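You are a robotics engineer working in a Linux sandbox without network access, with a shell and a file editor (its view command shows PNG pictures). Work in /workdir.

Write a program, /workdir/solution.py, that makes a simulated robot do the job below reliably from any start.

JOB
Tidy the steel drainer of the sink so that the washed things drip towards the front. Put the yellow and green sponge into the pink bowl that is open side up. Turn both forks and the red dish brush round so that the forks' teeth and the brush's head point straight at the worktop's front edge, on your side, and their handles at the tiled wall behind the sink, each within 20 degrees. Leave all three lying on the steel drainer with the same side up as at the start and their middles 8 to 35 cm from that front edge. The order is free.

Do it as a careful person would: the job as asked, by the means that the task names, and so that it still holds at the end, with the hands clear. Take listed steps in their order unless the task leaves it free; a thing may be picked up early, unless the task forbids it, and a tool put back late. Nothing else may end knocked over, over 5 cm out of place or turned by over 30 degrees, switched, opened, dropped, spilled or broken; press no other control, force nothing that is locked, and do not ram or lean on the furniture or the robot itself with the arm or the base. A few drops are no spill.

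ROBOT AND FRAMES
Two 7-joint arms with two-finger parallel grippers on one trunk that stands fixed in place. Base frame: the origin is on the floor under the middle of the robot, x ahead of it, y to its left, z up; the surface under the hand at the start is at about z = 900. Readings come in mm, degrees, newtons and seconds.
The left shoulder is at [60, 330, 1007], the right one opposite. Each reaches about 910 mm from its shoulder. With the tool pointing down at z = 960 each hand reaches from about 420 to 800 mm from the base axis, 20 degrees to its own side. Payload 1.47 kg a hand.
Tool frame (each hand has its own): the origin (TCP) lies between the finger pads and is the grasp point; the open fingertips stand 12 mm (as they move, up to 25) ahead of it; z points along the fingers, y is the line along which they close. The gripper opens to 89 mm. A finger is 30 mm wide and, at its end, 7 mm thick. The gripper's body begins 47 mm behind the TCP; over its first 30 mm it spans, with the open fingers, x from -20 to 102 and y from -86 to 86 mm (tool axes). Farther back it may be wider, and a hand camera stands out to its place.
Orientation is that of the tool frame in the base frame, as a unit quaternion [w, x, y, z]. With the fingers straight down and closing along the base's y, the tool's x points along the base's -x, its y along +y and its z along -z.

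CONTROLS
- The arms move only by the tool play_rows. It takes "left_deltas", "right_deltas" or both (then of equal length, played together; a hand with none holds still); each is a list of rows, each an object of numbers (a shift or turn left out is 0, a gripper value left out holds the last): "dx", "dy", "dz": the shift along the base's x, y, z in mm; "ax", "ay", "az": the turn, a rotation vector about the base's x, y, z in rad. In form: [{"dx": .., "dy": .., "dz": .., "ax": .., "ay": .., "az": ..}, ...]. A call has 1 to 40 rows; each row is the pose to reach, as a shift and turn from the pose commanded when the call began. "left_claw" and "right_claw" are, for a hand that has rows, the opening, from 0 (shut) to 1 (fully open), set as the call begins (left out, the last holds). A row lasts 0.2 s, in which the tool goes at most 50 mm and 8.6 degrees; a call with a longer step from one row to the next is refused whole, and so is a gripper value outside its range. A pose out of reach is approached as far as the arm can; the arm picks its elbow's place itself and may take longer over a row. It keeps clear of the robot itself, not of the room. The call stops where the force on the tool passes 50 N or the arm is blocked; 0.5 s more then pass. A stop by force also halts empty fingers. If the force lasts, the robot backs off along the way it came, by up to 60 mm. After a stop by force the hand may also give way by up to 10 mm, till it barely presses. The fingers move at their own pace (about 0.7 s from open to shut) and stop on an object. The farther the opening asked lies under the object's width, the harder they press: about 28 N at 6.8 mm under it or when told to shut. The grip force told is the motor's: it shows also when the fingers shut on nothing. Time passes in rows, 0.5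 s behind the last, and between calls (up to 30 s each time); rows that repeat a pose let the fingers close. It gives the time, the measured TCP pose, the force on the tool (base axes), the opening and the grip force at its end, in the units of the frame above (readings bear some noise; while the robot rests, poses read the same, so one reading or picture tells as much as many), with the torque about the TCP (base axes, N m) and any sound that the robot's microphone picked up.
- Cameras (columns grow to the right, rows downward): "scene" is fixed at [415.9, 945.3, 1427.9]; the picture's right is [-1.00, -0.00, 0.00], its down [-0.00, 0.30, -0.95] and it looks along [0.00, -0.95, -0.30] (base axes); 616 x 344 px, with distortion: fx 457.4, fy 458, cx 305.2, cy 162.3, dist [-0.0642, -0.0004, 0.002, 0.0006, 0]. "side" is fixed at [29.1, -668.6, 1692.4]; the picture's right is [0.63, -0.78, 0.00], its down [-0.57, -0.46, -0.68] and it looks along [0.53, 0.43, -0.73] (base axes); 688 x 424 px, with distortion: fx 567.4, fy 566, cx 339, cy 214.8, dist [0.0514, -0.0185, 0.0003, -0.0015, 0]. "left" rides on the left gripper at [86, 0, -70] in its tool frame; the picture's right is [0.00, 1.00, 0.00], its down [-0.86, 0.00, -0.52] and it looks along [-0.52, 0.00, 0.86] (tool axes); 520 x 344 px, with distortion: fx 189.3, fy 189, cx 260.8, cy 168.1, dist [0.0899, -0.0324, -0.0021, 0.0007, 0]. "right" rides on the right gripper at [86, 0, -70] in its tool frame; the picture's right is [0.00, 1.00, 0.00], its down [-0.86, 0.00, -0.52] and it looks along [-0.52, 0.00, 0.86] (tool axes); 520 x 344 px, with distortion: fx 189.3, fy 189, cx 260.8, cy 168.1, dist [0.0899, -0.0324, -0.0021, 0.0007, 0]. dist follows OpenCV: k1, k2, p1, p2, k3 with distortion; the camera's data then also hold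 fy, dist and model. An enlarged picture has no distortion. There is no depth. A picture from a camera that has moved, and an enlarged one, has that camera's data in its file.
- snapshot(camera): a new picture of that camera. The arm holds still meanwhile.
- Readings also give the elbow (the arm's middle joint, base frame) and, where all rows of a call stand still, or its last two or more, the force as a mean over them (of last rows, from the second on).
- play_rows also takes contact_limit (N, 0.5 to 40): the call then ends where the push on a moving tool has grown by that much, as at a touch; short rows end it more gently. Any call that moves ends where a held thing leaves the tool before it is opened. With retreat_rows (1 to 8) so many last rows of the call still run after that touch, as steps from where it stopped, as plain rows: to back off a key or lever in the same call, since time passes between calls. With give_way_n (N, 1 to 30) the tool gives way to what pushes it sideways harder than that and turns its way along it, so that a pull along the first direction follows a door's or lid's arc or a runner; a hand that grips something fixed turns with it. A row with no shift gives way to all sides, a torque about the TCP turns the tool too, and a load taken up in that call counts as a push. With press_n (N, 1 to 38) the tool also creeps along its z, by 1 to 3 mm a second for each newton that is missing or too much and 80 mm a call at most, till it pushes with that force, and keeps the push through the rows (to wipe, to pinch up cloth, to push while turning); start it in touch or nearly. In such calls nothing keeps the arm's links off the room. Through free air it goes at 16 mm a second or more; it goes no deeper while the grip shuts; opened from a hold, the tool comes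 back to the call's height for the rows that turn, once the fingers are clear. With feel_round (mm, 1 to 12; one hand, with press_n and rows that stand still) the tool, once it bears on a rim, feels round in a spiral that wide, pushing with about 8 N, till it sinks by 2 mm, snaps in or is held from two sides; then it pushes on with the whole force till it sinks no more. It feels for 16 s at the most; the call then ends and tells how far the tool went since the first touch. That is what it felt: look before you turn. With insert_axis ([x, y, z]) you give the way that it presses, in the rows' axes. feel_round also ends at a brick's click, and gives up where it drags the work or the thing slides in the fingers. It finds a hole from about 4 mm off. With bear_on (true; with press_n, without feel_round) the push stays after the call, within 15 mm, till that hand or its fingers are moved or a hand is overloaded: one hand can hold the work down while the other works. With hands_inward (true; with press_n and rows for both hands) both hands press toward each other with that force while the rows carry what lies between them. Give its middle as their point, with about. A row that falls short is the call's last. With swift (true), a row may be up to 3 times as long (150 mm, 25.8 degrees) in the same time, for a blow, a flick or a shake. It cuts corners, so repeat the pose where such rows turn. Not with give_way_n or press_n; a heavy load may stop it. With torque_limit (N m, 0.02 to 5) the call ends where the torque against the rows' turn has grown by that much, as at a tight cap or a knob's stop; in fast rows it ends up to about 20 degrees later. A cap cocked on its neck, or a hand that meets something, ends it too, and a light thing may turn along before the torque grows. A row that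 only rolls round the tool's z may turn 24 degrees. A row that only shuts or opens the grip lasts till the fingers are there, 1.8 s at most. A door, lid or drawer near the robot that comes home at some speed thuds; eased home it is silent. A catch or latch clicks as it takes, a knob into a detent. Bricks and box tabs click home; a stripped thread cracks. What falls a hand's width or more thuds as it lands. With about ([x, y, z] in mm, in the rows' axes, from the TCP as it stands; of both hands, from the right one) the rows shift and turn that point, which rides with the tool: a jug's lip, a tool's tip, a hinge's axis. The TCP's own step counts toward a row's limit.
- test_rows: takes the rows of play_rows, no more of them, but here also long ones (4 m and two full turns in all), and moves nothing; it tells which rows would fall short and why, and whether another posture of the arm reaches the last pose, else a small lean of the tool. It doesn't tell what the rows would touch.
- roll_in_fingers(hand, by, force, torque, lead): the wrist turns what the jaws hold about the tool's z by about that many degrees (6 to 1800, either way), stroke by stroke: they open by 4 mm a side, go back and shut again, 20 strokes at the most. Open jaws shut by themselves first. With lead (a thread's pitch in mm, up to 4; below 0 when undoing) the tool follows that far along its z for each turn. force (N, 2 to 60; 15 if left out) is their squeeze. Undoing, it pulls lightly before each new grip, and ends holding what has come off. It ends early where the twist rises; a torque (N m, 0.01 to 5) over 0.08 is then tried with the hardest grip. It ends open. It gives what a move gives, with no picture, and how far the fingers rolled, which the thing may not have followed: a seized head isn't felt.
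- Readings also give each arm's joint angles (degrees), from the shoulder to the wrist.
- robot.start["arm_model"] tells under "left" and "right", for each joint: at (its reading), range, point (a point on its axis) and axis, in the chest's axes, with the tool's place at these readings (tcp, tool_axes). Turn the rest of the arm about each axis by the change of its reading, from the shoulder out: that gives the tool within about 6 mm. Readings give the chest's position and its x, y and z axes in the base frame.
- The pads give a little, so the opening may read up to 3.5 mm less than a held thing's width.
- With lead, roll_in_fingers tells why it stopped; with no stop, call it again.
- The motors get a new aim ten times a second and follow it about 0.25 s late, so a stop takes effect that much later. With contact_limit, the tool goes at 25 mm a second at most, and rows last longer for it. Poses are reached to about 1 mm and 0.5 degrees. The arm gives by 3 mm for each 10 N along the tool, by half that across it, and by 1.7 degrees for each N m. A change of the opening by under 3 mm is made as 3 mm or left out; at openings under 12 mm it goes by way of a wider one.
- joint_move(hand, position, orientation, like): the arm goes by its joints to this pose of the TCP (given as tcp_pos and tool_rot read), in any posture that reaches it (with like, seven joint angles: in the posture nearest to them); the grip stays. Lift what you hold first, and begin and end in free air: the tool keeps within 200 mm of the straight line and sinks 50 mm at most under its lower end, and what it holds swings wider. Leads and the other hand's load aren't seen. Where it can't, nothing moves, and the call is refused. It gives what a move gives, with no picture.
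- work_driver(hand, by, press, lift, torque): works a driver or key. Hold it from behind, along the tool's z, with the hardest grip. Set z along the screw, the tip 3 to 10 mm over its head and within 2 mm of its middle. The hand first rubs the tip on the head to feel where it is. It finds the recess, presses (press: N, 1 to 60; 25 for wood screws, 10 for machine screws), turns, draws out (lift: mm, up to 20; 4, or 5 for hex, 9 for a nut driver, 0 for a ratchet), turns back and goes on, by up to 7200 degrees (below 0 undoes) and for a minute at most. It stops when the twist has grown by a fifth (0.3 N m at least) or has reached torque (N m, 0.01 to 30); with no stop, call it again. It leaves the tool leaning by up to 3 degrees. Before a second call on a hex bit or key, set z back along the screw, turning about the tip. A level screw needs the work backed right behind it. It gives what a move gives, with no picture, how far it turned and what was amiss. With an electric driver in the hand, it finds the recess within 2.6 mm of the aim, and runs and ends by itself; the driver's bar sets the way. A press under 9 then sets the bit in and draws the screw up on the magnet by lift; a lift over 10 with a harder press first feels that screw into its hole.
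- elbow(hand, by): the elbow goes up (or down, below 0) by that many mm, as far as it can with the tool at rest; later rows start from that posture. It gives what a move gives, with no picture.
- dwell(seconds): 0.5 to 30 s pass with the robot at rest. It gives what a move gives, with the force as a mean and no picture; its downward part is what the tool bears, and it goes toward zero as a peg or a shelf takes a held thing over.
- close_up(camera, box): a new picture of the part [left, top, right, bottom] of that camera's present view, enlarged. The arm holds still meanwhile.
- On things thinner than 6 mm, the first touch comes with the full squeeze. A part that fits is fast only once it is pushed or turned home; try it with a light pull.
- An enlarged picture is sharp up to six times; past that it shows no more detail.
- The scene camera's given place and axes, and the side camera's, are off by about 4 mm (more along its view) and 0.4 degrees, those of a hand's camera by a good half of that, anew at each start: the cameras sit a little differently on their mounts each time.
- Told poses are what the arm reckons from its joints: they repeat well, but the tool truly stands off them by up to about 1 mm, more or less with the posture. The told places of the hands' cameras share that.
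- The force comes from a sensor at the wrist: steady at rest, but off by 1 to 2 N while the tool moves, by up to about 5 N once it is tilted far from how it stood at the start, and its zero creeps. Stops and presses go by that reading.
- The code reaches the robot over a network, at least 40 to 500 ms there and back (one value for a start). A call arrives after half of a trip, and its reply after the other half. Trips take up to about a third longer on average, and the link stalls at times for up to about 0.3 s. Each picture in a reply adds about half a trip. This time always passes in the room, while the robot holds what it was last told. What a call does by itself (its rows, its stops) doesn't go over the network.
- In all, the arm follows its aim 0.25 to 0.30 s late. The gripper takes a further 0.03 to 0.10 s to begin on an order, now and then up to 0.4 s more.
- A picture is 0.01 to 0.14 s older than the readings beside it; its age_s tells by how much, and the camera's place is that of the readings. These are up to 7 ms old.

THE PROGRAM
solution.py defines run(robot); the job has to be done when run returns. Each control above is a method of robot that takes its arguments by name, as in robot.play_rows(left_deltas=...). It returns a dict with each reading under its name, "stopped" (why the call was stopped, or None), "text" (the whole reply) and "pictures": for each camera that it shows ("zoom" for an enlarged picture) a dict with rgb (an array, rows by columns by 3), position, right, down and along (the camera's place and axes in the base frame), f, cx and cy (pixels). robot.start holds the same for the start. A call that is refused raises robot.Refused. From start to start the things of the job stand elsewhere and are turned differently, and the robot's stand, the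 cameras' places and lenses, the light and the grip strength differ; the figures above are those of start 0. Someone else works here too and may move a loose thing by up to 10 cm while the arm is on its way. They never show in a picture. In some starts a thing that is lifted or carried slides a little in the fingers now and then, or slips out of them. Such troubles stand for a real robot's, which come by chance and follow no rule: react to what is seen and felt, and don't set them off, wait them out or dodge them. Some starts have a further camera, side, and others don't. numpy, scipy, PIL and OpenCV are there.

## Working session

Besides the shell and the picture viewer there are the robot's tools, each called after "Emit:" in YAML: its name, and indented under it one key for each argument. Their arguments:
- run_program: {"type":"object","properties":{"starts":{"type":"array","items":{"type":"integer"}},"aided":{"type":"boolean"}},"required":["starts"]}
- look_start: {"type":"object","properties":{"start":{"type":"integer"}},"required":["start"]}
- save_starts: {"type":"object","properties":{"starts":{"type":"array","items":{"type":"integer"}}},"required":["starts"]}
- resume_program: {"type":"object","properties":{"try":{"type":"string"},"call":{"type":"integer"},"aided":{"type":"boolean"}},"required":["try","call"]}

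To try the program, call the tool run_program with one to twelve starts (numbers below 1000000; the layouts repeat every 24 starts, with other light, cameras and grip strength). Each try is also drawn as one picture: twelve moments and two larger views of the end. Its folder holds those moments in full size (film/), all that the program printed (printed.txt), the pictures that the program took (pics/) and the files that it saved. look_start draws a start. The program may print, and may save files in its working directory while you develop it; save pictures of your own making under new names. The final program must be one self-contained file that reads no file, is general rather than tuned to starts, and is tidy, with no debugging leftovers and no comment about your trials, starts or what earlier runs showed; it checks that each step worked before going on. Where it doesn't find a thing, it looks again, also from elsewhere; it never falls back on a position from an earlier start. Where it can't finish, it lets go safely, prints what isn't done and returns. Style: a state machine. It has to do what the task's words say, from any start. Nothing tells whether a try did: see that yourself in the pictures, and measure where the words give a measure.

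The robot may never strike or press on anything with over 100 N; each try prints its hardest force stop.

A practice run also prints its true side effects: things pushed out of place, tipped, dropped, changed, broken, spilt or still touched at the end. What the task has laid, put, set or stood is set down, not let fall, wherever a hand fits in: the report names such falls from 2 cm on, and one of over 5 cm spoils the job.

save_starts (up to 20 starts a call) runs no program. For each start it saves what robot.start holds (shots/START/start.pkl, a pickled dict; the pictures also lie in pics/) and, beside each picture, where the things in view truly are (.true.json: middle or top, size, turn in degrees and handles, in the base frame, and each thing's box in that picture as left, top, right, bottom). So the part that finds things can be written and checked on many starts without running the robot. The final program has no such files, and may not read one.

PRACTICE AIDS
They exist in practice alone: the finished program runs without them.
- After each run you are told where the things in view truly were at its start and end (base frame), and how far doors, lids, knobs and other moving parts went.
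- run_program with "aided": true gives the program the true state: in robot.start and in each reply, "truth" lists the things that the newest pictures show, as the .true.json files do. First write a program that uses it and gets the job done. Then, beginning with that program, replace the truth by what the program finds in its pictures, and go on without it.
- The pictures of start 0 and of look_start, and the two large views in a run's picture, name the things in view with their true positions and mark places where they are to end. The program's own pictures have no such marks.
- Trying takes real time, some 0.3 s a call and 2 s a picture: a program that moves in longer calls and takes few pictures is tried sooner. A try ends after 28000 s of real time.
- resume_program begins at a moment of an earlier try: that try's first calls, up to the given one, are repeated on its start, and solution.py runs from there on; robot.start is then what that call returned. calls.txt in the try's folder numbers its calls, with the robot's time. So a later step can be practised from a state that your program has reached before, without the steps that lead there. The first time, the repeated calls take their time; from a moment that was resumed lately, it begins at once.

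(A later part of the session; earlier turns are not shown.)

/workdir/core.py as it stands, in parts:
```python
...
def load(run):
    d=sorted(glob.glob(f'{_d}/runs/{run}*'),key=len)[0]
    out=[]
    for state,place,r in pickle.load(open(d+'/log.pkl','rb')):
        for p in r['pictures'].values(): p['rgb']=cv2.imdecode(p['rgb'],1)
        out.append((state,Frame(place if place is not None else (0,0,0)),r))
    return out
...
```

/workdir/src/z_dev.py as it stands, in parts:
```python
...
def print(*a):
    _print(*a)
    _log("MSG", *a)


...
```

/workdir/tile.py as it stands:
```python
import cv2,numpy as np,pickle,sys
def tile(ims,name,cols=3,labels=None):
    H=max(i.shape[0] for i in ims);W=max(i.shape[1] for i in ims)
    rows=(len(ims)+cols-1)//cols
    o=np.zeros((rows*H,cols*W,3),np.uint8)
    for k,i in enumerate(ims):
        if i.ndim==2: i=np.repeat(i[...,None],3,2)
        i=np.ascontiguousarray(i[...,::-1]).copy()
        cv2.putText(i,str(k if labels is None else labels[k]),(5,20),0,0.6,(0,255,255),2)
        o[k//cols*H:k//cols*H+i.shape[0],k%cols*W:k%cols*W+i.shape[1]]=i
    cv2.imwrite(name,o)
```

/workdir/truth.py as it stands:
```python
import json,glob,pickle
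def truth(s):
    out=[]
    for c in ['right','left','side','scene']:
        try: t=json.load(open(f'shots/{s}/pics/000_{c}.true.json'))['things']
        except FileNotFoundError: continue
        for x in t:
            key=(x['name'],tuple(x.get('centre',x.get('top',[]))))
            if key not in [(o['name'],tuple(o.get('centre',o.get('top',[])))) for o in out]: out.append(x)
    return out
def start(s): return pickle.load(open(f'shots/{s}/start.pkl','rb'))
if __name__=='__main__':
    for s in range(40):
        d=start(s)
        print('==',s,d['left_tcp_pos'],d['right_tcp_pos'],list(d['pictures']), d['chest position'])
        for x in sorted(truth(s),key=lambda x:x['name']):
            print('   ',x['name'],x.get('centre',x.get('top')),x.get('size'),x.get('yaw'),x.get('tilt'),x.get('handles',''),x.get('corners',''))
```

Emit:
run_program:
  starts: [115,117,119,120,122,123,124,125,127,132,137,141]

```text
start 115: the program ran to its end; ended at 187 s after 115 calls; force stops 0; side effects: none; picture: runs/016_start115/film.png
truly, at the start (base frame, mm): sponge middle [516.0, -335.0, 918.0]; mixing bowl middle [804.0, -362.0, 941.0], turned 36.0 degrees; fork middle [473.0, -195.0, 906.0], turned -82.0 degrees; steel drainer top [500.0, -320.0, 902.0], turned -90.0 degrees; fork middle [501.0, -402.0, 906.0], turned -90.0 degrees; dish brush middle [480.0, -482.0, 922.0], turned 0.0 degrees; dish soap bottle middle [590.0, -592.0, 1000.0], turned -90.0 degrees
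truly, at the end (base frame, mm): sponge middle [816.0, -362.0, 939.0]; mixing bowl middle [804.0, -362.0, 941.0], turned 36.0 degrees; fork middle [489.0, -211.0, 906.0], turned 89.0 degrees; steel drainer top [500.0, -320.0, 902.0], turned -90.0 degrees; fork middle [487.0, -281.0, 906.0], turned 90.0 degrees; dish brush middle [491.0, -391.0, 922.0], turned 180.0 degrees; plug middle [804.0, -70.0, 918.0], turned -90.0 degrees; filter tap lever middle [849.0, -206.0, 985.0], turned to -0.0 degrees (shut 0.0, open 60.0); kitchen sink tap spout middle [732.0, 342.0, 1174.0], turned to 0.0 degrees (shut 0.0, open 60.0); water bottle middle [826.0, 110.0, 1045.0], turned -90.0 degrees
truly, parts that move: kitchen sink tap spout turns from 0 (shut) to 60 (open) degrees: 0 at the start, 0 to 0 on the way, 0 at the end; filter tap lever turns from 0 (shut) to 60 (open) degrees: -0 at the start, -0 to -0 on the way, -0 at the end; worktop lamp switch turns from -7 (shut) to 7 (open) degrees: 7 at the start, 7 to 7 on the way, 7 at the end
The drainer is tidy.

start 117: the program ran to its end; ended at 195 s after 114 calls; force stops 0; side effects: none; picture: runs/016_start117/film.png
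truly, at the start (base frame, mm): sponge middle [674.0, 290.0, 918.0]; mixing bowl middle [853.0, 389.0, 941.0], turned 108.0 degrees; fork middle [562.0, 301.0, 906.0], turned -45.0 degrees; steel drainer top [686.0, 234.0, 902.0], turned -45.0 degrees; fork middle [672.0, 177.0, 906.0], turned -45.0 degrees; dish brush middle [713.0, 105.0, 921.0], turned 45.0 degrees
truly, at the end (base frame, mm): sponge middle [876.0, 399.0, 945.0]; mixing bowl middle [853.0, 389.0, 941.0], turned 108.0 degrees; fork middle [606.0, 292.0, 906.0], turned 135.0 degrees; steel drainer top [686.0, 234.0, 902.0], turned -45.0 degrees; fork middle [655.0, 240.0, 906.0], turned 135.0 degrees; dish brush middle [696.0, 166.0, 922.0], turned -134.0 degrees; plug middle [724.0, 625.0, 918.0], turned -45.0 degrees; filter tap lever middle [852.0, 561.0, 985.0], turned to -0.0 degrees (shut 0.0, open 60.0); water bottle middle [612.0, 768.0, 1045.0], turned -45.0 degrees; dish soap bottle middle [869.0, 106.0, 1000.0], turned -45.0 degrees
truly, parts that move: filter tap lever turns from 0 (shut) to 60 (open) degrees: -0 at the start, -0 to -0 on the way, -0 at the end; worktop lamp switch turns from -7 (shut) to 7 (open) degrees: 7 at the start, 7 to 7 on the way, 7 at the end
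The drainer is tidy.

start 119: the program ran to its end; ended at 218 s after 118 calls; force stops 0; side effects: none; picture: runs/016_start119/film.png
truly, at the start (base frame, mm): sponge middle [687.0, -216.0, 918.0]; mixing bowl middle [837.0, -435.0, 941.0], turned -20.0 degrees; fork middle [538.0, -135.0, 906.0], turned -90.0 degrees; steel drainer top [550.0, -270.0, 902.0], turned -90.0 degrees; fork middle [528.0, -300.0, 906.0], turned -90.0 degrees; dish brush middle [507.0, -380.0, 922.0], turned 0.0 degrees; dish soap bottle middle [617.0, -490.0, 1000.0], turned -90.0 degrees
truly, at the end (base frame, mm): sponge middle [863.0, -439.0, 945.0]; mixing bowl middle [837.0, -435.0, 941.0], turned -20.0 degrees; fork middle [534.0, -166.0, 906.0], turned 90.0 degrees; steel drainer top [550.0, -270.0, 902.0], turned -90.0 degrees; fork middle [535.0, -237.0, 906.0], turned 90.0 degrees; dish brush middle [534.0, -348.0, 922.0], turned 180.0 degrees; plug middle [854.0, -20.0, 918.0], turned -90.0 degrees; filter tap lever middle [899.0, -156.0, 985.0], turned to -0.0 degrees (shut 0.0, open 60.0); water bottle middle [876.0, 160.0, 1045.0], turned -90.0 degrees; dish soap bottle middle [617.0, -490.0, 1000.0], turned -90.0 degrees
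truly, parts that move: filter tap lever turns from 0 (shut) to 60 (open) degrees: -0 at the start, -0 to -0 on the way, -0 at the end; worktop lamp switch turns from -7 (shut) to 7 (open) degrees: 7 at the start, 7 to 7 on the way, 7 at the end
The drainer is tidy.

start 120: the program ran to its end; ended at 271 s after 164 calls; force stops 0; side effects: none; picture: runs/016_start120/film.png
truly, at the start (base frame, mm): sponge middle [335.0, -217.0, 918.0]; mixing bowl middle [715.0, -335.0, 941.0], turned -163.0 degrees; fork middle [425.0, -135.0, 906.0], turned -90.0 degrees; steel drainer top [500.0, -270.0, 902.0], turned -90.0 degrees; fork middle [415.0, -300.0, 906.0], turned -90.0 degrees; dish brush middle [394.0, -380.0, 921.0], turned 0.0 degrees; dish soap bottle middle [504.0, -490.0, 1000.0], turned -90.0 degrees
truly, at the end (base frame, mm): sponge middle [715.0, -335.0, 940.0]; mixing bowl middle [715.0, -335.0, 941.0], turned -163.0 degrees; fork middle [486.0, -164.0, 906.0], turned 90.0 degrees; steel drainer top [500.0, -270.0, 902.0], turned -90.0 degrees; fork middle [486.0, -234.0, 906.0], turned 90.0 degrees; dish brush middle [437.0, -345.0, 922.0], turned -180.0 degrees; plug middle [804.0, -20.0, 918.0], turned -90.0 degrees; filter tap lever middle [849.0, -156.0, 985.0], turned to -0.0 degrees (shut 0.0, open 60.0); kitchen sink tap spout middle [732.0, 392.0, 1174.0], turned to 0.0 degrees (shut 0.0, open 60.0); water bottle middle [826.0, 160.0, 1045.0], turned -90.0 degrees; dish soap bottle middle [504.0, -490.0, 1000.0], turned -90.0 degrees
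truly, parts that move: kitchen sink tap spout turns from 0 (shut) to 60 (open) degrees: 0 at the start, 0 to 0 on the way, 0 at the end; filter tap lever turns from 0 (shut) to 60 (open) degrees: -0 at the start, -0 to -0 on the way, -0 at the end; worktop lamp switch turns from -7 (shut) to 7 (open) degrees: 7 at the start, 7 to 7 on the way, 7 at the end; pan cupboard door turns from 0 (shut) to 100 (open) degrees: 0 at the start, 0 to 0 on the way, 0 at the end
GRASP: the brush has been moved
CARRY: stopped in row 7 (right hand): the held thing left the tool; the commanded pose is now the measured one
The drainer is tidy.

start 122: the program ran to its end; ended at 191 s after 119 calls; force stops 0; side effects: none; picture: runs/016_start122/film.png
truly, at the start (base frame, mm): sponge middle [399.0, -179.0, 918.0]; mixing bowl middle [759.0, -412.0, 941.0], turned -91.0 degrees; fork middle [559.0, -171.0, 907.0], turned 0.0 degrees; steel drainer top [550.0, -270.0, 902.0], turned -90.0 degrees; fork middle [522.0, -300.0, 906.0], turned -90.0 degrees; dish brush middle [501.0, -380.0, 922.0], turned 0.0 degrees; dish soap bottle middle [611.0, -490.0, 1000.0], turned -90.0 degrees
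truly, at the end (base frame, mm): sponge middle [767.0, -409.0, 939.0]; mixing bowl middle [759.0, -412.0, 941.0], turned -91.0 degrees; fork middle [539.0, -164.0, 906.0], turned 90.0 degrees; steel drainer top [550.0, -270.0, 902.0], turned -90.0 degrees; fork middle [531.0, -235.0, 906.0], turned 90.0 degrees; dish brush middle [507.0, -358.0, 922.0], turned 180.0 degrees; plug middle [854.0, -20.0, 918.0], turned -90.0 degrees; filter tap lever middle [899.0, -156.0, 985.0], turned to -0.0 degrees (shut 0.0, open 60.0); water bottle middle [876.0, 160.0, 1045.0], turned -90.0 degrees; dish soap bottle middle [611.0, -490.0, 1000.0], turned -90.0 degrees
truly, parts that move: filter tap lever turns from 0 (shut) to 60 (open) degrees: -0 at the start, -0 to -0 on the way, -0 at the end; worktop lamp switch turns from -7 (shut) to 7 (open) degrees: 7 at the start, 7 to 7 on the way, 7 at the end
The drainer is tidy.

start 123: the program ran to its end; ended at 199 s after 119 calls; force stops 0; side effects: none; picture: runs/016_start123/film.png
truly, at the start (base frame, mm): sponge middle [358.0, -254.0, 918.0]; mixing bowl middle [720.0, -175.0, 941.0], turned -88.0 degrees; fork middle [502.0, -124.0, 906.0], turned -98.0 degrees; steel drainer top [500.0, -270.0, 902.0], turned -90.0 degrees; fork middle [515.0, -351.0, 906.0], turned -92.0 degrees; dish brush middle [452.0, -418.0, 922.0], turned -7.0 degrees; dish soap bottle middle [590.0, -531.0, 1000.0], turned -90.0 degrees
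truly, at the end (base frame, mm): sponge middle [731.0, -175.0, 938.0]; mixing bowl middle [720.0, -175.0, 941.0], turned -88.0 degrees; fork middle [493.0, -164.0, 906.0], turned 90.0 degrees; steel drainer top [500.0, -270.0, 902.0], turned -90.0 degrees; fork middle [492.0, -234.0, 906.0], turned 90.0 degrees; dish brush middle [492.0, -354.0, 922.0], turned 180.0 degrees; plug middle [804.0, -20.0, 918.0], turned -90.0 degrees; filter tap lever middle [849.0, -156.0, 985.0], turned to -0.0 degrees (shut 0.0, open 60.0); kitchen sink tap spout middle [732.0, 392.0, 1174.0], turned to 0.0 degrees (shut 0.0, open 60.0); water bottle middle [826.0, 160.0, 1045.0], turned -90.0 degrees
truly, parts that move: kitchen sink tap spout turns from 0 (shut) to 60 (open) degrees: 0 at the start, 0 to 0 on the way, 0 at the end; filter tap lever turns from 0 (shut) to 60 (open) degrees: -0 at the start, -0 to -0 on the way, -0 at the end
The drainer is tidy.

start 124: the program ran to its end; ended at 239 s after 131 calls; force stops 0; side effects: none; picture: runs/016_start124/film.png
truly, at the start (base frame, mm): sponge middle [286.0, -271.0, 918.0]; mixing bowl middle [759.0, -367.0, 941.0], turned 95.0 degrees; fork middle [362.0, -177.0, 906.0], turned -91.0 degrees; steel drainer top [450.0, -320.0, 902.0], turned -90.0 degrees; fork middle [371.0, -350.0, 906.0], turned -90.0 degrees; dish brush middle [350.0, -430.0, 921.0], turned 0.0 degrees; dish soap bottle middle [460.0, -540.0, 1000.0], turned -90.0 degrees
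truly, at the end (base frame, mm): sponge middle [772.0, -365.0, 938.0]; mixing bowl middle [759.0, -367.0, 941.0], turned 95.0 degrees; fork middle [432.0, -211.0, 906.0], turned 89.0 degrees; steel drainer top [450.0, -320.0, 902.0], turned -90.0 degrees; fork middle [430.0, -281.0, 906.0], turned 90.0 degrees; dish brush middle [431.0, -381.0, 922.0], turned 179.0 degrees; kitchen sink tap spout middle [682.0, 342.0, 1174.0], turned to 0.0 degrees (shut 0.0, open 60.0); plug middle [754.0, -70.0, 918.0], turned -90.0 degrees; filter tap lever middle [799.0, -206.0, 985.0], turned to -0.0 degrees (shut 0.0, open 60.0); water bottle middle [776.0, 110.0, 1045.0], turned -90.0 degrees; dish soap bottle middle [460.0, -540.0, 1000.0], turned -90.0 degrees
truly, parts that move: kitchen sink tap spout turns from 0 (shut) to 60 (open) degrees: 0 at the start, 0 to 0 on the way, 0 at the end; filter tap lever turns from 0 (shut) to 60 (open) degrees: -0 at the start, -0 to -0 on the way, -0 at the end; worktop lamp switch turns from -7 (shut) to 7 (open) degrees: 7 at the start, 7 to 7 on the way, 7 at the end; pan cupboard door turns from 0 (shut) to 100 (open) degrees: 0 at the start, 0 to 0 on the way, 0 at the end
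The drainer is tidy.

start 125: the program ran to its end; ended at 192 s after 118 calls; force stops 0; side effects: none; picture: runs/016_start125/film.png
truly, at the start (base frame, mm): sponge middle [612.0, -255.0, 918.0]; mixing bowl middle [798.0, -466.0, 940.0], turned 26.0 degrees; fork middle [522.0, -153.0, 906.0], turned -73.0 degrees; steel drainer top [500.0, -270.0, 902.0], turned -90.0 degrees; fork middle [501.0, -367.0, 906.0], turned -90.0 degrees; dish brush middle [480.0, -449.0, 920.0], turned 0.0 degrees; dish soap bottle middle [590.0, -557.0, 1000.0], turned -90.0 degrees; kitchen sink tap spout middle [732.0, 392.0, 1174.0], turned to 0.0 degrees (shut 0.0, open 60.0)
truly, at the end (base frame, mm): sponge middle [804.0, -462.0, 939.0]; mixing bowl middle [797.0, -464.0, 940.0], turned 26.0 degrees; fork middle [485.0, -167.0, 906.0], turned 91.0 degrees; steel drainer top [500.0, -270.0, 902.0], turned -90.0 degrees; fork middle [489.0, -236.0, 906.0], turned 90.0 degrees; dish brush middle [490.0, -348.0, 922.0], turned 180.0 degrees; plug middle [804.0, -20.0, 918.0], turned -90.0 degrees; filter tap lever middle [849.0, -156.0, 985.0], turned to -0.0 degrees (shut 0.0, open 60.0); kitchen sink tap spout middle [732.0, 392.0, 1174.0], turned to 0.0 degrees (shut 0.0, open 60.0); water bottle middle [826.0, 160.0, 1045.0], turned -90.0 degrees
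truly, parts that move: kitchen sink tap spout turns from 0 (shut) to 60 (open) degrees: 0 at the start, 0 to 0 on the way, 0 at the end; filter tap lever turns from 0 (shut) to 60 (open) degrees: -0 at the start, -0 to -0 on the way, -0 at the end; worktop lamp switch turns from -7 (shut) to 7 (open) degrees: 7 at the start, 7 to 7 on the way, 7 at the end
The drainer is tidy.

start 127: the program ran to its end; ended at 228 s after 118 calls; force stops 0; side effects: none; picture: runs/016_start127/film.png
truly, at the start (base frame, mm): sponge middle [589.0, -216.0, 918.0]; mixing bowl middle [764.0, -411.0, 941.0], turned -50.0 degrees; fork middle [484.0, -119.0, 907.0], turned -82.0 degrees; steel drainer top [500.0, -270.0, 902.0], turned -90.0 degrees; fork middle [443.0, -353.0, 906.0], turned -90.0 degrees; dish brush middle [480.0, -403.0, 922.0], turned 0.0 degrees; dish soap bottle middle [590.0, -513.0, 1000.0], turned -90.0 degrees
truly, at the end (base frame, mm): sponge middle [778.0, -410.0, 938.0]; mixing bowl middle [764.0, -411.0, 941.0], turned -50.0 degrees; fork middle [488.0, -164.0, 906.0], turned 90.0 degrees; steel drainer top [500.0, -270.0, 902.0], turned -90.0 degrees; fork middle [492.0, -235.0, 906.0], turned 90.0 degrees; dish brush middle [492.0, -356.0, 922.0], turned 179.0 degrees; plug middle [804.0, -20.0, 918.0], turned -90.0 degrees; filter tap lever middle [849.0, -156.0, 985.0], turned to -0.0 degrees (shut 0.0, open 60.0); water bottle middle [826.0, 160.0, 1045.0], turned -90.0 degrees
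truly, parts that move: filter tap lever turns from 0 (shut) to 60 (open) degrees: -0 at the start, -0 to -0 on the way, -0 at the end; worktop lamp switch turns from -7 (shut) to 7 (open) degrees: 7 at the start, 7 to 7 on the way, 7 at the end
The drainer is tidy.

start 132: the program ran to its end; ended at 247 s after 129 calls; force stops 0; side effects: none; picture: runs/016_start132/film.png
truly, at the start (base frame, mm): sponge middle [370.0, -268.0, 918.0]; mixing bowl middle [661.0, -504.0, 940.0], turned 130.0 degrees; fork middle [410.0, -185.0, 906.0], turned -90.0 degrees; steel drainer top [450.0, -320.0, 902.0], turned -90.0 degrees; fork middle [400.0, -350.0, 906.0], turned -90.0 degrees; dish brush middle [338.0, -498.0, 921.0], turned 48.0 degrees; dish soap bottle middle [489.0, -540.0, 1000.0], turned -90.0 degrees
truly, at the end (base frame, mm): sponge middle [661.0, -503.0, 939.0]; mixing bowl middle [661.0, -504.0, 940.0], turned 130.0 degrees; fork middle [443.0, -215.0, 906.0], turned 90.0 degrees; steel drainer top [450.0, -320.0, 902.0], turned -90.0 degrees; fork middle [443.0, -285.0, 906.0], turned 90.0 degrees; dish brush middle [442.0, -386.0, 922.0], turned -180.0 degrees; kitchen sink tap spout middle [682.0, 342.0, 1174.0], turned to 0.0 degrees (shut 0.0, open 60.0); plug middle [754.0, -70.0, 918.0], turned -90.0 degrees; filter tap lever middle [799.0, -206.0, 985.0], turned to -0.0 degrees (shut 0.0, open 60.0); water bottle middle [776.0, 110.0, 1045.0], turned -90.0 degrees; dish soap bottle middle [489.0, -540.0, 1000.0], turned -90.0 degrees
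truly, parts that move: kitchen sink tap spout turns from 0 (shut) to 60 (open) degrees: 0 at the start, 0 to 0 on the way, 0 at the end; filter tap lever turns from 0 (shut) to 60 (open) degrees: -0 at the start, -0 to -0 on the way, -0 at the end; worktop lamp switch turns from -7 (shut) to 7 (open) degrees: 7 at the start, 7 to 7 on the way, 7 at the end
The drainer is tidy.

start 137: the program ran to its end; ended at 203 s after 116 calls; force stops 0; side effects: none; picture: runs/016_start137/film.png
truly, at the start (base frame, mm): sponge middle [549.0, -293.0, 918.0]; mixing bowl middle [789.0, -438.0, 941.0], turned 3.0 degrees; fork middle [483.0, -146.0, 907.0], turned 56.0 degrees; steel drainer top [500.0, -270.0, 902.0], turned -90.0 degrees; fork middle [501.0, -366.0, 906.0], turned -90.0 degrees; dish brush middle [480.0, -448.0, 920.0], turned 0.0 degrees; dish soap bottle middle [590.0, -556.0, 1000.0], turned -90.0 degrees
truly, at the end (base frame, mm): sponge middle [798.0, -438.0, 938.0]; mixing bowl middle [789.0, -438.0, 941.0], turned 3.0 degrees; fork middle [490.0, -168.0, 906.0], turned 90.0 degrees; steel drainer top [500.0, -270.0, 902.0], turned -90.0 degrees; fork middle [478.0, -237.0, 906.0], turned 90.0 degrees; dish brush middle [483.0, -348.0, 922.0], turned -179.0 degrees; plug middle [804.0, -20.0, 918.0], turned -90.0 degrees; filter tap lever middle [849.0, -156.0, 985.0], turned to -0.0 degrees (shut 0.0, open 60.0); kitchen sink tap spout middle [732.0, 392.0, 1174.0], turned to 0.0 degrees (shut 0.0, open 60.0); water bottle middle [826.0, 160.0, 1045.0], turned -90.0 degrees
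truly, parts that move: kitchen sink tap spout turns from 0 (shut) to 60 (open) degrees: 0 at the start, 0 to 0 on the way, 0 at the end; filter tap lever turns from 0 (shut) to 60 (open) degrees: -0 at the start, -0 to -0 on the way, -0 at the end; worktop lamp switch turns from -7 (shut) to 7 (open) degrees: 7 at the start, 7 to 7 on the way, 7 at the end
The drainer is tidy.

start 141: the program ran to its end; ended at 219 s after 112 calls; force stops 0; side effects: none; picture: runs/016_start141/film.png
truly, at the start (base frame, mm): sponge middle [675.0, 290.0, 918.0]; mixing bowl middle [853.0, 388.0, 941.0], turned 108.0 degrees; fork middle [562.0, 301.0, 906.0], turned -45.0 degrees; steel drainer top [686.0, 233.0, 902.0], turned -45.0 degrees; fork middle [672.0, 177.0, 906.0], turned -45.0 degrees; dish brush middle [713.0, 105.0, 921.0], turned 45.0 degrees; water bottle middle [612.0, 768.0, 1045.0], turned -45.0 degrees; kitchen sink tap spout middle [382.0, 866.0, 1174.0], turned to 0.0 degrees (shut 0.0, open 60.0); plug middle [724.0, 625.0, 918.0], turned -45.0 degrees
truly, at the end (base frame, mm): sponge middle [877.0, 398.0, 945.0]; mixing bowl middle [853.0, 388.0, 941.0], turned 108.0 degrees; fork middle [601.0, 290.0, 906.0], turned 135.0 degrees; steel drainer top [686.0, 233.0, 902.0], turned -45.0 degrees; fork middle [657.0, 233.0, 906.0], turned 135.0 degrees; dish brush middle [687.0, 134.0, 922.0], turned -134.0 degrees; plug middle [724.0, 625.0, 918.0], turned -45.0 degrees; filter tap lever middle [852.0, 561.0, 985.0], turned to -0.0 degrees (shut 0.0, open 60.0); water bottle middle [612.0, 768.0, 1045.0], turned -45.0 degrees; dish soap bottle middle [869.0, 105.0, 1000.0], turned -45.0 degrees
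truly, parts that move: kitchen sink tap spout turns from 0 (shut) to 60 (open) degrees: 0 at the start, 0 to 0 on the way, 0 at the end; filter tap lever turns from 0 (shut) to 60 (open) degrees: -0 at the start, -0 to -0 on the way, -0 at the end; worktop lamp switch turns from -7 (shut) to 7 (open) degrees: 7 at the start, 7 to 7 on the way, 7 at the end; pan cupboard door turns from 0 (shut) to 100 (open) degrees: 0 at the start, 0 to 0 on the way, 0 at the end
The drainer is tidy.
```

```bash
cd /workdir; grep -A70 "^CHOOSE brush" runs/016_start120/log.txt | grep -vE "1[01][0-9][0-9]\.[0-9]* +[-0-9. ]*\] o88" | cut -c1-190 | head -64; python3 - <<'E'
from core import *
import glob
for d in sorted(glob.glob('runs/01[346]_start*')):
    n=d.split('/')[-1]
    L=pickle.load(open(d+'/log.pkl','rb'))
    c=Counter(s for s,_,_ in L)
    print(n,dict(c))
E
```

```text
CHOOSE brush [ 104.6 -111.1   -0.4] 0.95 grasp [  94.6 -111.   933.3   -0.4    0. ] 54 drop [ 160.   -75.   933.3 -180.     0. ] z 955
    94 t156 r [ 215.4  190.9 1140.2  -19.9   15.3] o54.3 g0.0 F[0.0, 0.3, -0.1]  q [ -2  -1  37  92 -12  80  56] ez 1300  
    95 t159 r [  94.4 -111.6 1033.5   -0.4   -0.1] o54.3 g0.0 F[0.2, -0.2, 0.1]  q [ -9 -30   0 134   0  76  -9] ez 1287  
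APPROACH brush [ 103.6 -112.2    0.2] 0.98 grasp [  93.6 -112.2  933.3    0.2    0. ] 54 drop [ 160.   -75.   933.3 -180.     0. ] z 955
    97 t161 r [  93.6 -111.5  972.5    0.1    0. ] o54.3 g0.2 F[-0.1, 0.0, -0.2]  q [ -9 -29   0 143   0  66  -9] ez 1289  
    98 t164 r [  93.6 -113.   935.1    0.1    0.1] o54.3 g0.1 F[-0.2, 0.0, 0.0]  q [ -9 -27  -1 148   0  59  -9] ez 1292 STOP stopped in row 10 (right hand): touch 
MSG GRASP: the brush has been moved
   100 t166 r [  92.9 -112.8  975.     0.1    0.2] o54.3 g0.0 F[-0.1, -0.1, -0.3]  q [ -9 -29  -1 143   0  66  -9] ez 1288  
   101 t167 r [  92.8 -112.5 1029.9    0.1    0.1] o54.3 g0.0 F[0.1, -0.2, -0.5]  q [ -8 -30   0 135   0  76  -9] ez 1286  
   102 t169 r [ 120.6   30.2 1139.8    0.1   13.8] o54.3 g0.1 F[0.2, 0.0, -0.2]  q [ -3 -34  14 122   6  77   9] ez 1279  
   103 t170 r [ 120.9   30.2 1139.8    0.1   14. ] o54.3 g0.1 F[0.1, 0.2, -0.1] ELBOW q [ -3 -34  14 122   6  77   9] ez 1279  
SCENE [ 287.2 -268.6   -0.1] home fork(198,105|-180)0.89 fork(197,35|-180)0.89 brush(154,-160|-2)0.92 bowl(424,-66|0)0.93 bottle(217,-224|0)0.75 cpu 1.9
CHOOSE brush [ 153.7 -160.1   -1.7] 0.92 grasp [ 128.7 -159.4  933.3 -181.7    0. ] 54 drop [175.  -75.  933.3   0.    0. ] z 1065
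   113 t182 r [ 215.8  189.  1140.3  -20.    15.1] o54.3 g0.0 F[0.3, 0.3, -0.2]  q [-16  -1  50  92 -12  80  56] ez 1300  
   114 t186 r [ 169.7    7.4 1084.4 -104.8    7.2] o54.3 g0.1 F[0.1, 0.1, -0.3]  q [-32 -16  39 110   4  85 110] ez 1300  
   115 t188 r [ 128.5 -159.6 1032.6 -181.9    0.1] o54.3 g0.0 F[-0.5, 0.0, -0.4]  q [-52 -25  30 127  13  76 155] ez 1292  
   116 t190 r [ 129.  -159.4 1033.4 -181.7    0.2] o54.3 g0.2 F[0.1, 0.0, -0.4] ELBOW q [-38 -22  19 127   7  75 160] ez 1297  
APPROACH brush [ 154.6 -161.    -1. ] 0.91 grasp [ 129.6 -160.6  933.3 -181.     0. ] 54 drop [175.  -75.  933.3   0.    0. ] z 1065
   118 t192 r [ 129.8 -160.4  973.  -181.2   -0.2] o54.3 g0.1 F[0.1, 0.0, -0.3]  q [-37 -21  20 136   8  64 159] ez 1299  
   119 t194 r [ 129.4 -160.4  933.5 -180.7   -0.1] o54.3 g0.0 F[0.1, 0.1, -0.3]  q [-37 -18  21 140   7  57 159] ez 1301  
   121 t196 r [ 129.5 -160.5  933.4 -180.7   -0.1] o23.6 g28.1 F[0.1, 0.2, -0.4]  q [-37 -18  21 140   7  57 159] ez 1301  
   122 t198 r [ 129.2 -160.7 1037.2 -180.7    0.2] o0.0 g23.1 F[-0.1, 0.1, -0.5]  q [-37 -22  18 126   7  76 159] ez 1297 STOP stopped in row 7 (right hand): the held thing left the tool 
MSG CARRY: stopped in row 7 (right hand): the held thing left the tool; the commanded pose is now the measured one
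   123 t200 r [ 129.4 -160.7 1037.5 -180.7    0.2] o53.6 g0.1 F[0.2, 0.1, -0.5]  q [-37 -22  18 126   7  76 159] ez 1297  
   124 t203 r [ 124.4  -61.4 1090.7  -86.5    7.5] o53.6 g0.1 F[0.1, 0.0, -0.4]  q [-16 -26  16 121   0  83  85] ez 1293  
   125 t206 r [ 119.8   30.5 1139.8    0.2   14.3] o53.6 g0.0 F[0.3, 0.1, -0.6]  q [  8 -33   7 123   0  77  14] ez 1281  
SCENE [ 288.3 -269.7    0. ] home fork(198,106|-180)0.87 fork(197,35|-180)0.87 brush(138,-158|-1)0.95 bowl(424,-66|0)0.96 bottle(216,-223|0)0.76 cpu 2.2
CHOOSE brush [ 138.2 -157.6   -0.8] 0.95 grasp [ 128.2 -157.4  933.3 -180.8    0. ] 54 drop [160.  -75.  933.3   0.    0. ] z 1105
   135 t218 r [ 214.5  190.  1139.6  -19.8   15.6] o53.6 g0.0 F[0.3, 0.2, -0.3]  q [ -3  -1  38  93 -12  79  56] ez 1301  
   136 t221 r [ 169.5    7.8 1083.9 -104.3    7.3] o53.6 g0.0 F[0.2, 0.0, -0.5]  q [-16 -14  25 110  -1  85 114] ez 1303  
   137 t224 r [ 127.5 -156.7 1034.  -181.1   -0.3] o53.6 g0.0 F[0.0, 0.1, -0.2]  q [-33 -22  15 127   6  74 160] ez 1297  
APPROACH brush [ 138.1 -158.    -0.7] 0.92 grasp [ 128.1 -157.9  933.3 -180.7    0. ] 54 drop [160.  -75.  933.3   0.    0. ] z 1105
   139 t226 r [ 128.9 -157.7  973.3 -180.3    0.5] o53.6 g0.1 F[0.1, 0.1, 0.0]  q [-33 -20  16 135   6  64 160] ez 1300  
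   140 t228 r [ 128.  -158.   932.1 -180.8   -0.2] o53.6 g0.1 F[0.2, -0.1, -0.2]  q [-33 -18  17 140   6  57 160] ez 1301  
   142 t230 r [ 128.  -158.1  932.2 -180.8   -0.3] o22.0 g27.9 F[0.3, -0.1, -0.3]  q [-33 -18  17 140   6  57 160] ez 1301  
   143 t233 r [ 127.7 -157.9 1106.1 -180.8   -0. ] o22.0 g28.0 F[0.4, 0.1, -1.0]  q [-34 -21  14 115   5  86 160] ez 1298  
   144 t236 r [ 200.   -20.9 1105.  -153.8    0.2] o22.0 g27.7 F[0.4, -0.1, -1.1]  q [-24 -10  26 104   4  85 155] ez 1304  
   145 t239 r [ 199.5  -20.  1105.6  -90.4    0.2] o22.0 g27.8 F[0.3, 0.1, -1.1]  q [-18 -10  21 104   3  85  93] ez 1304  
   146 t242 r [ 200.6  -19.8 1105.6  -27.     0.2] o22.0 g27.8 F[0.3, -0.2, -1.2]  q [-12  -9  16 104   2  85  30] ez 1304  
   147 t244 r [ 160.2  -74.7 1104.6   -0.1   -0.2] o22.0 g28.0 F[0.2, 0.1, -1.2]  q [-15 -17  11 111   3  86  -5] ez 1302  
   148 t248 r [ 160.2  -74.9 1044.9   -0.1   -0.3] o22.0 g28.0 F[0.2, -0.1, -1.0]  q [-15 -18  11 122   3  76  -5] ez 1302  
   149 t252 r [159.9 -74.7 986.4  -0.1  -0.1] o22.0 g27.7 F[0.2, -0.1, -1.0]  q [-14 -16  11 130   4  66  -5] ez 1303  
   150 t255 r [160.1 -75.  933.3   0.4  -0.1] o22.0 g28.0 F[0.2, 0.2, -0.3]  q [-14 -13  11 136   3  57  -5] ez 1304 STOP stopped in row 15 (right hand): touch 
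   151 t257 r [160.1 -75.  933.3   0.4  -0.1] o47.5 g0.1 F[0.4, -0.1, -0.4]  q [-14 -13  11 136   3  57  -5] ez 1304  
   152 t258 r [159.7 -74.6 973.5   0.4   0.5] o47.5 g0.1 F[0.3, -0.1, -0.6]  q [-14 -16  11 132   3  63  -5] ez 1303  
   153 t259 r [ 159.4  -75.3 1029.6    0.3    0.3] o47.5 g0.0 F[0.2, -0.1, -0.6]  q [-14 -18  10 125   3  73  -6] ez 1302  
   154 t261 r [ 120.5   29.4 1140.    -0.    13.9] o47.5 g0.1 F[0.3, 0.2, -0.4]  q [ -8 -34  17 122   8  78   6] ez 1277  
   155 t263 r [ 120.6   29.4 1140.1   -0.    13.9] o47.5 g0.0 F[0.3, 0.2, -0.4] ELBOW q [  9 -33   5 122   0  77  14] ez 1282  
SCENE [ 287.5 -268.6   -0. ] home fork(198,106|-180)0.88 fork(197,35|-180)0.89 brush(150,-74|-179)0.94 bowl(424,-66|0)0.96 bottle(216,-217|0)0.84 cpu 1.8
MSG The drainer is tidy.
013_start102 {'SURVEY': 24, 'APPROACH': 5, 'CARRY': 1, 'RELEASE': 1}
013_start105 {'SURVEY': 20, 'APPROACH': 4, 'CARRY': 1, 'RELEASE': 1}
013_start106 {'SURVEY': 27, 'APPROACH': 5, 'CARRY': 1, 'RELEASE': 1}
013_start107 {'SURVEY': 24, 'APPROACH': 5, 'CARRY': 1, 'RELEASE': 1}
013_start116 {'SURVEY': 20, 'APPROACH': 4, 'CARRY': 1, 'RELEASE': 1}
013_start121 {'SURVEY': 29, 'APPROACH': 4, 'CARRY': 1, 'RELEASE': 1}
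014_start104 {'SURVEY': 24, 'APPROACH': 5, 'GRASP': 5, 'CARRY': 1, 'RELEASE': 1}
014_start109 {'SURVEY': 20, 'APPROACH': 4, 'GRASP': 4, 'CARRY': 1, 'RELEASE': 1}
014_start110 {'SURVEY': 20, 'APPROACH': 4, 'GRASP': 4, 'CARRY': 1, 'RELEASE': 1}
014_start111 {'SURVEY': 20, 'APPROACH': 4, 'GRASP': 4, 'CARRY': 1, 'RELEASE': 1}
014_start112 {'SURVEY': 20, 'APPROACH': 4, 'GRASP': 4, 'CARRY': 1, 'RELEASE': 1}
014_start114 {'SURVEY': 20, 'APPROACH': 4, 'GRASP': 4, 'CARRY': 1, 'RELEASE': 1}
014_start115 {'SURVEY': 20, 'APPROACH': 4, 'GRASP': 4, 'CARRY': 1, 'RELEASE': 1}
014_start118 {'SURVEY': 23, 'APPROACH': 4, 'GRASP': 4, 'CARRY': 1, 'RELEASE': 1}
016_start115 {'SURVEY': 20, 'APPROACH': 4, 'GRASP': 4, 'CARRY': 1, 'RELEASE': 1}
016_start117 {'SURVEY': 20, 'APPROACH': 4, 'GRASP': 4, 'CARRY': 1, 'RELEASE': 1}
016_start119 {'SURVEY': 20, 'APPROACH': 4, 'GRASP': 4, 'CARRY': 1, 'RELEASE': 1}
016_start120 {'SURVEY': 28, 'APPROACH': 6, 'GRASP': 6, 'CARRY': 1, 'RELEASE': 1}
016_start122 {'SURVEY': 20, 'APPROACH': 4, 'GRASP': 4, 'CARRY': 1, 'RELEASE': 1}
016_start123 {'SURVEY': 20, 'APPROACH': 4, 'GRASP': 4, 'CARRY': 1, 'RELEASE': 1}
016_start124 {'SURVEY': 20, 'APPROACH': 4, 'GRASP': 4, 'CARRY': 1, 'RELEASE': 1}
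016_start125 {'SURVEY': 20, 'APPROACH': 4, 'GRASP': 4, 'CARRY': 1, 'RELEASE': 1}
016_start127 {'SURVEY': 20, 'APPROACH': 4, 'GRASP': 4, 'CARRY': 1, 'RELEASE': 1}
016_start132 {'SURVEY': 20, 'APPROACH': 4, 'GRASP': 4, 'CARRY': 1, 'RELEASE': 1}
016_start137 {'SURVEY': 20, 'APPROACH': 4, 'GRASP': 4, 'CARRY': 1, 'RELEASE': 1}
016_start141 {'SURVEY': 20, 'APPROACH': 4, 'GRASP': 4, 'CARRY': 1, 'RELEASE': 1}
```

```bash
cd /workdir && ls && wc -l src/*.py && cat build.sh && cat src/a_head.py src/b_shapes.py
```

```text
__pycache__
brief.sh
build.sh
col.py
core.py
ed.py
edges.py
exp_tail.py
geo.py
judge.py
kin.py
lib0.py
meas.py
pics
runs
sheet.py
shots
solution.py
src
start0
t_005.py
t_21.py
t_bottle.py
t_bowl.py
t_cling.py
t_last.py
t_moved.py
t_plan.py
t_sink.py
t_slid.py
tile.py
tri.py
truth.py
view
vplane.py
  149 src/a_head.py
   90 src/b_shapes.py
  299 src/c_vision.py
  206 src/d_plan.py
   93 src/e_arm.py
  272 src/f_job.py
   82 src/z_dev.py
 1191 total
#!/bin/bash
cd /workdir
if [ "$1" = final ]; then cat src/[a-f]_*.py > solution.py; else cat src/[a-f]_*.py src/z_dev.py > solution.py; fi
python3 -m py_compile solution.py && wc -l solution.py
"""Tidies the sink's drainer: the sponge into the open bowl, forks and brush head to the front.

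The sink is found first, by matching its outline in the pictures. All else happens in the sink
frame: u runs from the worktop's front edge to the wall, v from the drainer's middle line to the
left, z up from the floor (mm, degrees). A pose of the hand is [u, v, z, yaw, lean]: yaw is where
its camera side points (not wrapped, since the wrist winds up), lean tips the fingers that way.
A thing's place is [u, v, yaw], with yaw pointing from its handle to its head.
"""
from collections import Counter
from contextlib import suppress
from dataclasses import dataclass, replace
from enum import Enum, auto
from itertools import product

import cv2
import numpy as np
from scipy.spatial.distance import cdist
from scipy.spatial.transform import Rotation

# ------------------------------------------------------------------ the furniture and the job

PLATE_Z = 902.0
PLATE_MIDDLE = np.array([215.0, 0.0])
WORK_AREA = ((-30.0, 580.0), (-400.0, 300.0))    # where loose things are looked for
FORK_AREA = ((0.0, 540.0), (-290.0, 230.0))      # keeps off the bright slats of the rack
FRONT_YAW = 180.0
GOAL_AREA = ((110.0, 330.0), (-145.0, 150.0))    # inside what the job allows, with a margin
GOAL_YAW_SLACK = 12.0

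# Straight edges of the steelwork: (axis across the edge, place, from, to, brighter side).
SINK_EDGES = [(0, 64, -165, 165, 1), (0, 65, 195, 850, 1), (0, 2, 200, 700, -1),
              (0, 102, 255, 525, -1), (0, 102, 645, 850, -1), (0, 469, 255, 525, 1),
              (0, 469, 645, 850, 1), (0, 577, 195, 850, -1), (1, -170, 70, 515, 1),
              (1, 173, 85, 555, 1), (1, 209, 145, 430, -1), (1, 567, 145, 430, 1),
              (1, 595, 145, 430, -1)]

FIXED_BOXES = np.array([
    [[620, -2000, 0], [900, 2000, 2500]],        # wall
    [[600, -2000, 0], [900, 2000, 968]],         # upstand
    [[285, -2000, 1465], [900, 2000, 2500]],     # wall cupboards
    [[250, -900, 0], [620, -325, 1050]],         # dish rack
    [[65, 173, 0], [577, 1100, 906]],            # sink rim
], float)
TAP_LINES = [[(586, 144, 905, 17), (586, 144, 1000, 15), (580, 148, 1170, 14), (545, 178, 1212, 14),
              (470, 238, 1218, 14), (425, 272, 1190, 14), (397, 295, 1145, 14)],
             [(586, 144, 985, 10), (538, 85, 985, 10)]]

BOWL_RADIUS, BOWL_FOOT_RADIUS, BOWL_RIM_Z = 92.0, 34.0, 980.0

# ------------------------------------------------------------------ the robot

SHOULDERS = {"left": (60.0, 330.0, 1007.0), "right": (60.0, -330.0, 1007.0)}
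PARKING_X, PARKING_Z = 330.0, 1230.0
UPPER_ARM, FOREARM, FOREARM_KINK = 297.7, 351.2, np.radians(12.7)
WRIST_OFFSET, HAND_LENGTH = 76.0, 247.0
FULL_OPENING = 88.8
TRAVEL_Z = 1140.0                                # fingertips pass over every loose thing
UP = np.array([0.0, 0.0, 1.0])


def fingertip(opening):
    """How far the fingertips stand ahead of the TCP at this opening."""
    return float(np.interp(opening, [0, 18, 40, 53, 71, 89], [24.3, 25.0, 24.0, 22.2, 18.2, 12.0]))


# ------------------------------------------------------------------ geometry

def wrap(degrees):
    return (degrees + 180.0) % 360.0 - 180.0


def unit(vectors):
    return vectors / np.maximum(np.linalg.norm(vectors, axis=-1, keepdims=True), 1e-9)


def heading(degrees):
    return np.stack([np.cos(np.radians(degrees)), np.sin(np.radians(degrees))], -1)


def bearing(vectors):
    return np.degrees(np.arctan2(vectors[..., 1], vectors[..., 0]))


def within(point, area):
    return all(low <= value <= high for value, (low, high) in zip(point, area))


def placed(points, places):
    """Points (M, 3 or more) of a thing's own frame, for each of its places (..., 3)."""
    places = np.asarray(places, float)[..., None, :]
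    cos, sin = np.moveaxis(heading(places[..., 2]), -1, 0)
    out = np.array(np.broadcast_to(points, places.shape[:-2] + points.shape), float)
    out[..., 0] = places[..., 0] + cos * points[:, 0] - sin * points[:, 1]
    out[..., 1] = places[..., 1] + sin * points[:, 0] + cos * points[:, 1]
    return out


def tool_axes(poses):
    """Rotation matrices (..., 3, 3) of hand poses."""
    poses = np.asarray(poses, float)
    ahead = np.concatenate([heading(poses[..., 3]), np.zeros(poses.shape[:-1] + (1,))], -1)
    lean = np.radians(poses[..., 4:5])
    x = np.cos(lean) * ahead + np.sin(lean) * UP
    z = np.sin(lean) * ahead - np.cos(lean) * UP
    return np.stack([x, np.cross(z, x), z], -1)


def raised(pose, height):
    return np.asarray(pose, float) + [0, 0, height, 0, 0]


def at_least(pose, z):
    return raised(pose, max(z - pose[2], 0))


def steps_along(path, millimetres, degrees):
    """The poses that cut a path into steps no longer than given, without its first pose."""
    out = []
    for begin, end in zip(path[:-1], path[1:]):
        change = np.asarray(end, float) - begin
        count = int(np.ceil(max(np.linalg.norm(change[:3]) / millimetres,
                                np.linalg.norm(change[3:]) / degrees) - 1e-6))
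        out += [begin + change * (i + 1) / count for i in range(count)]
    return np.array(out or [path[-1]], float)


def beads(line, spacing):
    """Spheres (x, y, z, radius) strung along a line of such spheres."""
    line = np.array(line, float)
    run = np.r_[0, np.cumsum(np.linalg.norm(np.diff(line[:, :3], axis=0), axis=1))]
    at = np.linspace(0, run[-1], int(np.ceil(run[-1] / spacing)) + 1)
    return np.stack([np.interp(at, run, column) for column in line.T], -1)


class Frame:
    """A frame that stands upright at [x, y, yaw] in the base frame."""

    def __init__(self, place=(0.0, 0.0, 0.0)):
        self.place = np.array(place, float)
        self.origin = np.r_[self.place[:2], 0.0]
        self.axes = Rotation.from_euler("z", self.place[2], degrees=True).as_matrix()

    def inward(self, points):
        return (np.asarray(points, float) - self.origin) @ self.axes

    def outward(self, points):
        return np.asarray(points, float) @ self.axes.T + self.origin


# ------------------------------------------------------------------ the shapes of the things

@dataclass(frozen=True)
class Shape:
    """Outline rows are (x, y, z, outward x, outward y, room inside, room outside); body is spheres."""
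    name: str
    colour: str
    outline: np.ndarray
    body: np.ndarray = None


def long_outline(profile, stations):
    """Both sides and both ends of a thing with rows of (along, half width, z) as its profile."""
    along, half, z = np.array(profile, float).T
    rows = []
    for at in stations:
        width = np.interp(at, along, half)
        slope = (np.interp(at + 1, along, half) - np.interp(at - 1, along, half)) / 2
        rows += [(at, side * width, np.interp(at, along, z), *unit(np.array([-slope, side])), width, 99)
                 for side in (-1, 1)]
    for end, way in ((0, -1), (-1, 1)):
        rows += [(along[end], share * half[end], z[end], way, 0, 99, 99) for share in (-0.4, 0, 0.4)]
    return np.array(rows)


def fork_shape():
    top = 905.0
    solid = long_outline([(-96, 5.7, top), (32, 2.7, top), (46, 11.3, top), (59, 11.3, top)],
                         [*np.linspace(-91, 27, 13), 36, 41, 48, 55])[:-3]
    tines = []
    for side in (-1, 1):
        tines += [(at, side * 10.8, top + 1, 0, side, 1.3, 99) for at in (66, 78, 90)]
        tines += [(96, side * across, top + 3, 1, 0, 99, 99) for across in (3.1, 9.3)]
        tines += [(72, side * across, top + 1, 0, -side, 1.3, 1.9) for across in (1.9, 8.2)]
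    slots = [(59, across, top, 1, 0, 99, 99) for across in (-6.3, 0, 6.3)]
    body = np.vstack([beads([(-91, 0, 904, 6), (36, 0, 904, 5)], 11)]
                     + [beads([(48, across, 904, 6), (91, across, 905, 6)], 11) for across in (-6, 6)])
    return Shape("fork", "steel", np.vstack([solid, tines, slots]), body)


def brush_shape():
    profile = [(-124, 6, 911), (-116, 11, 911), (-60, 12, 917), (-20, 10.5, 925), (20, 9, 933),
               (60, 9, 938), (81, 9.5, 936), (86, 15, 933), (92, 19, 933), (99, 20, 933),
               (106, 19, 934), (113, 14.5, 934), (118, 7, 935)]
    outline = long_outline(profile, [*np.linspace(-114, 70, 13), 88, 95, 103, 111])
    spine = [(at, 0, z, width + 1) for at, width, z in profile[1:7]]
    return Shape("brush", "red", outline, np.vstack([beads(spine, 15), [(99, 0, 922, 26)]]))


def sponge_shape(colour):
    outline = long_outline([(-46, 31, 932), (46, 31, 932)], np.linspace(-34, 34, 5))
    return Shape("sponge", colour, outline, np.array(list(product((-32, 0, 32), (-17, 17), [917], [16])), float))


def bowl_shape():
    ways = heading(np.arange(0, 360, 10))
    return Shape("bowl", "pink", np.array([(*(BOWL_RADIUS * way), BOWL_RIM_Z, *way, 99, 99) for way in ways]))


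def sink_shape():
    rows = []
    for axis, place, begin, end, brighter in SINK_EDGES:
        for at in np.arange(begin, end, 15):
            rows.append((place, at, PLATE_Z + 1, -brighter, 0, 99, 99) if axis == 0
                        else (at, place, PLATE_Z + 1, 0, -brighter, 99, 99))
    return Shape("sink", "steel", np.array(rows, float))


FORK, BRUSH, BOWL, SINK = fork_shape(), brush_shape(), bowl_shape(), sink_shape()
SPONGE, SPONGE_FLIPPED = sponge_shape("green"), sponge_shape("yellow")
BOTTLE = Shape("bottle", "lime",
               np.array([(*(radius * way), z) for way in heading(np.arange(0, 360, 45))
                         for radius, z in ((22, 906), (22, 960), (22, 1020), (11, 1096))]),
               beads([(0, 0, 920, 38), (0, 0, 1025, 38), (0, 0, 1082, 23)], 25))


@dataclass(frozen=True)
class Thing:
    shape: Shape
    place: np.ndarray
    score: float

    @property
    def name(self):
        return self.shape.name

    def spheres(self):
        return placed(self.shape.body, self.place)
```

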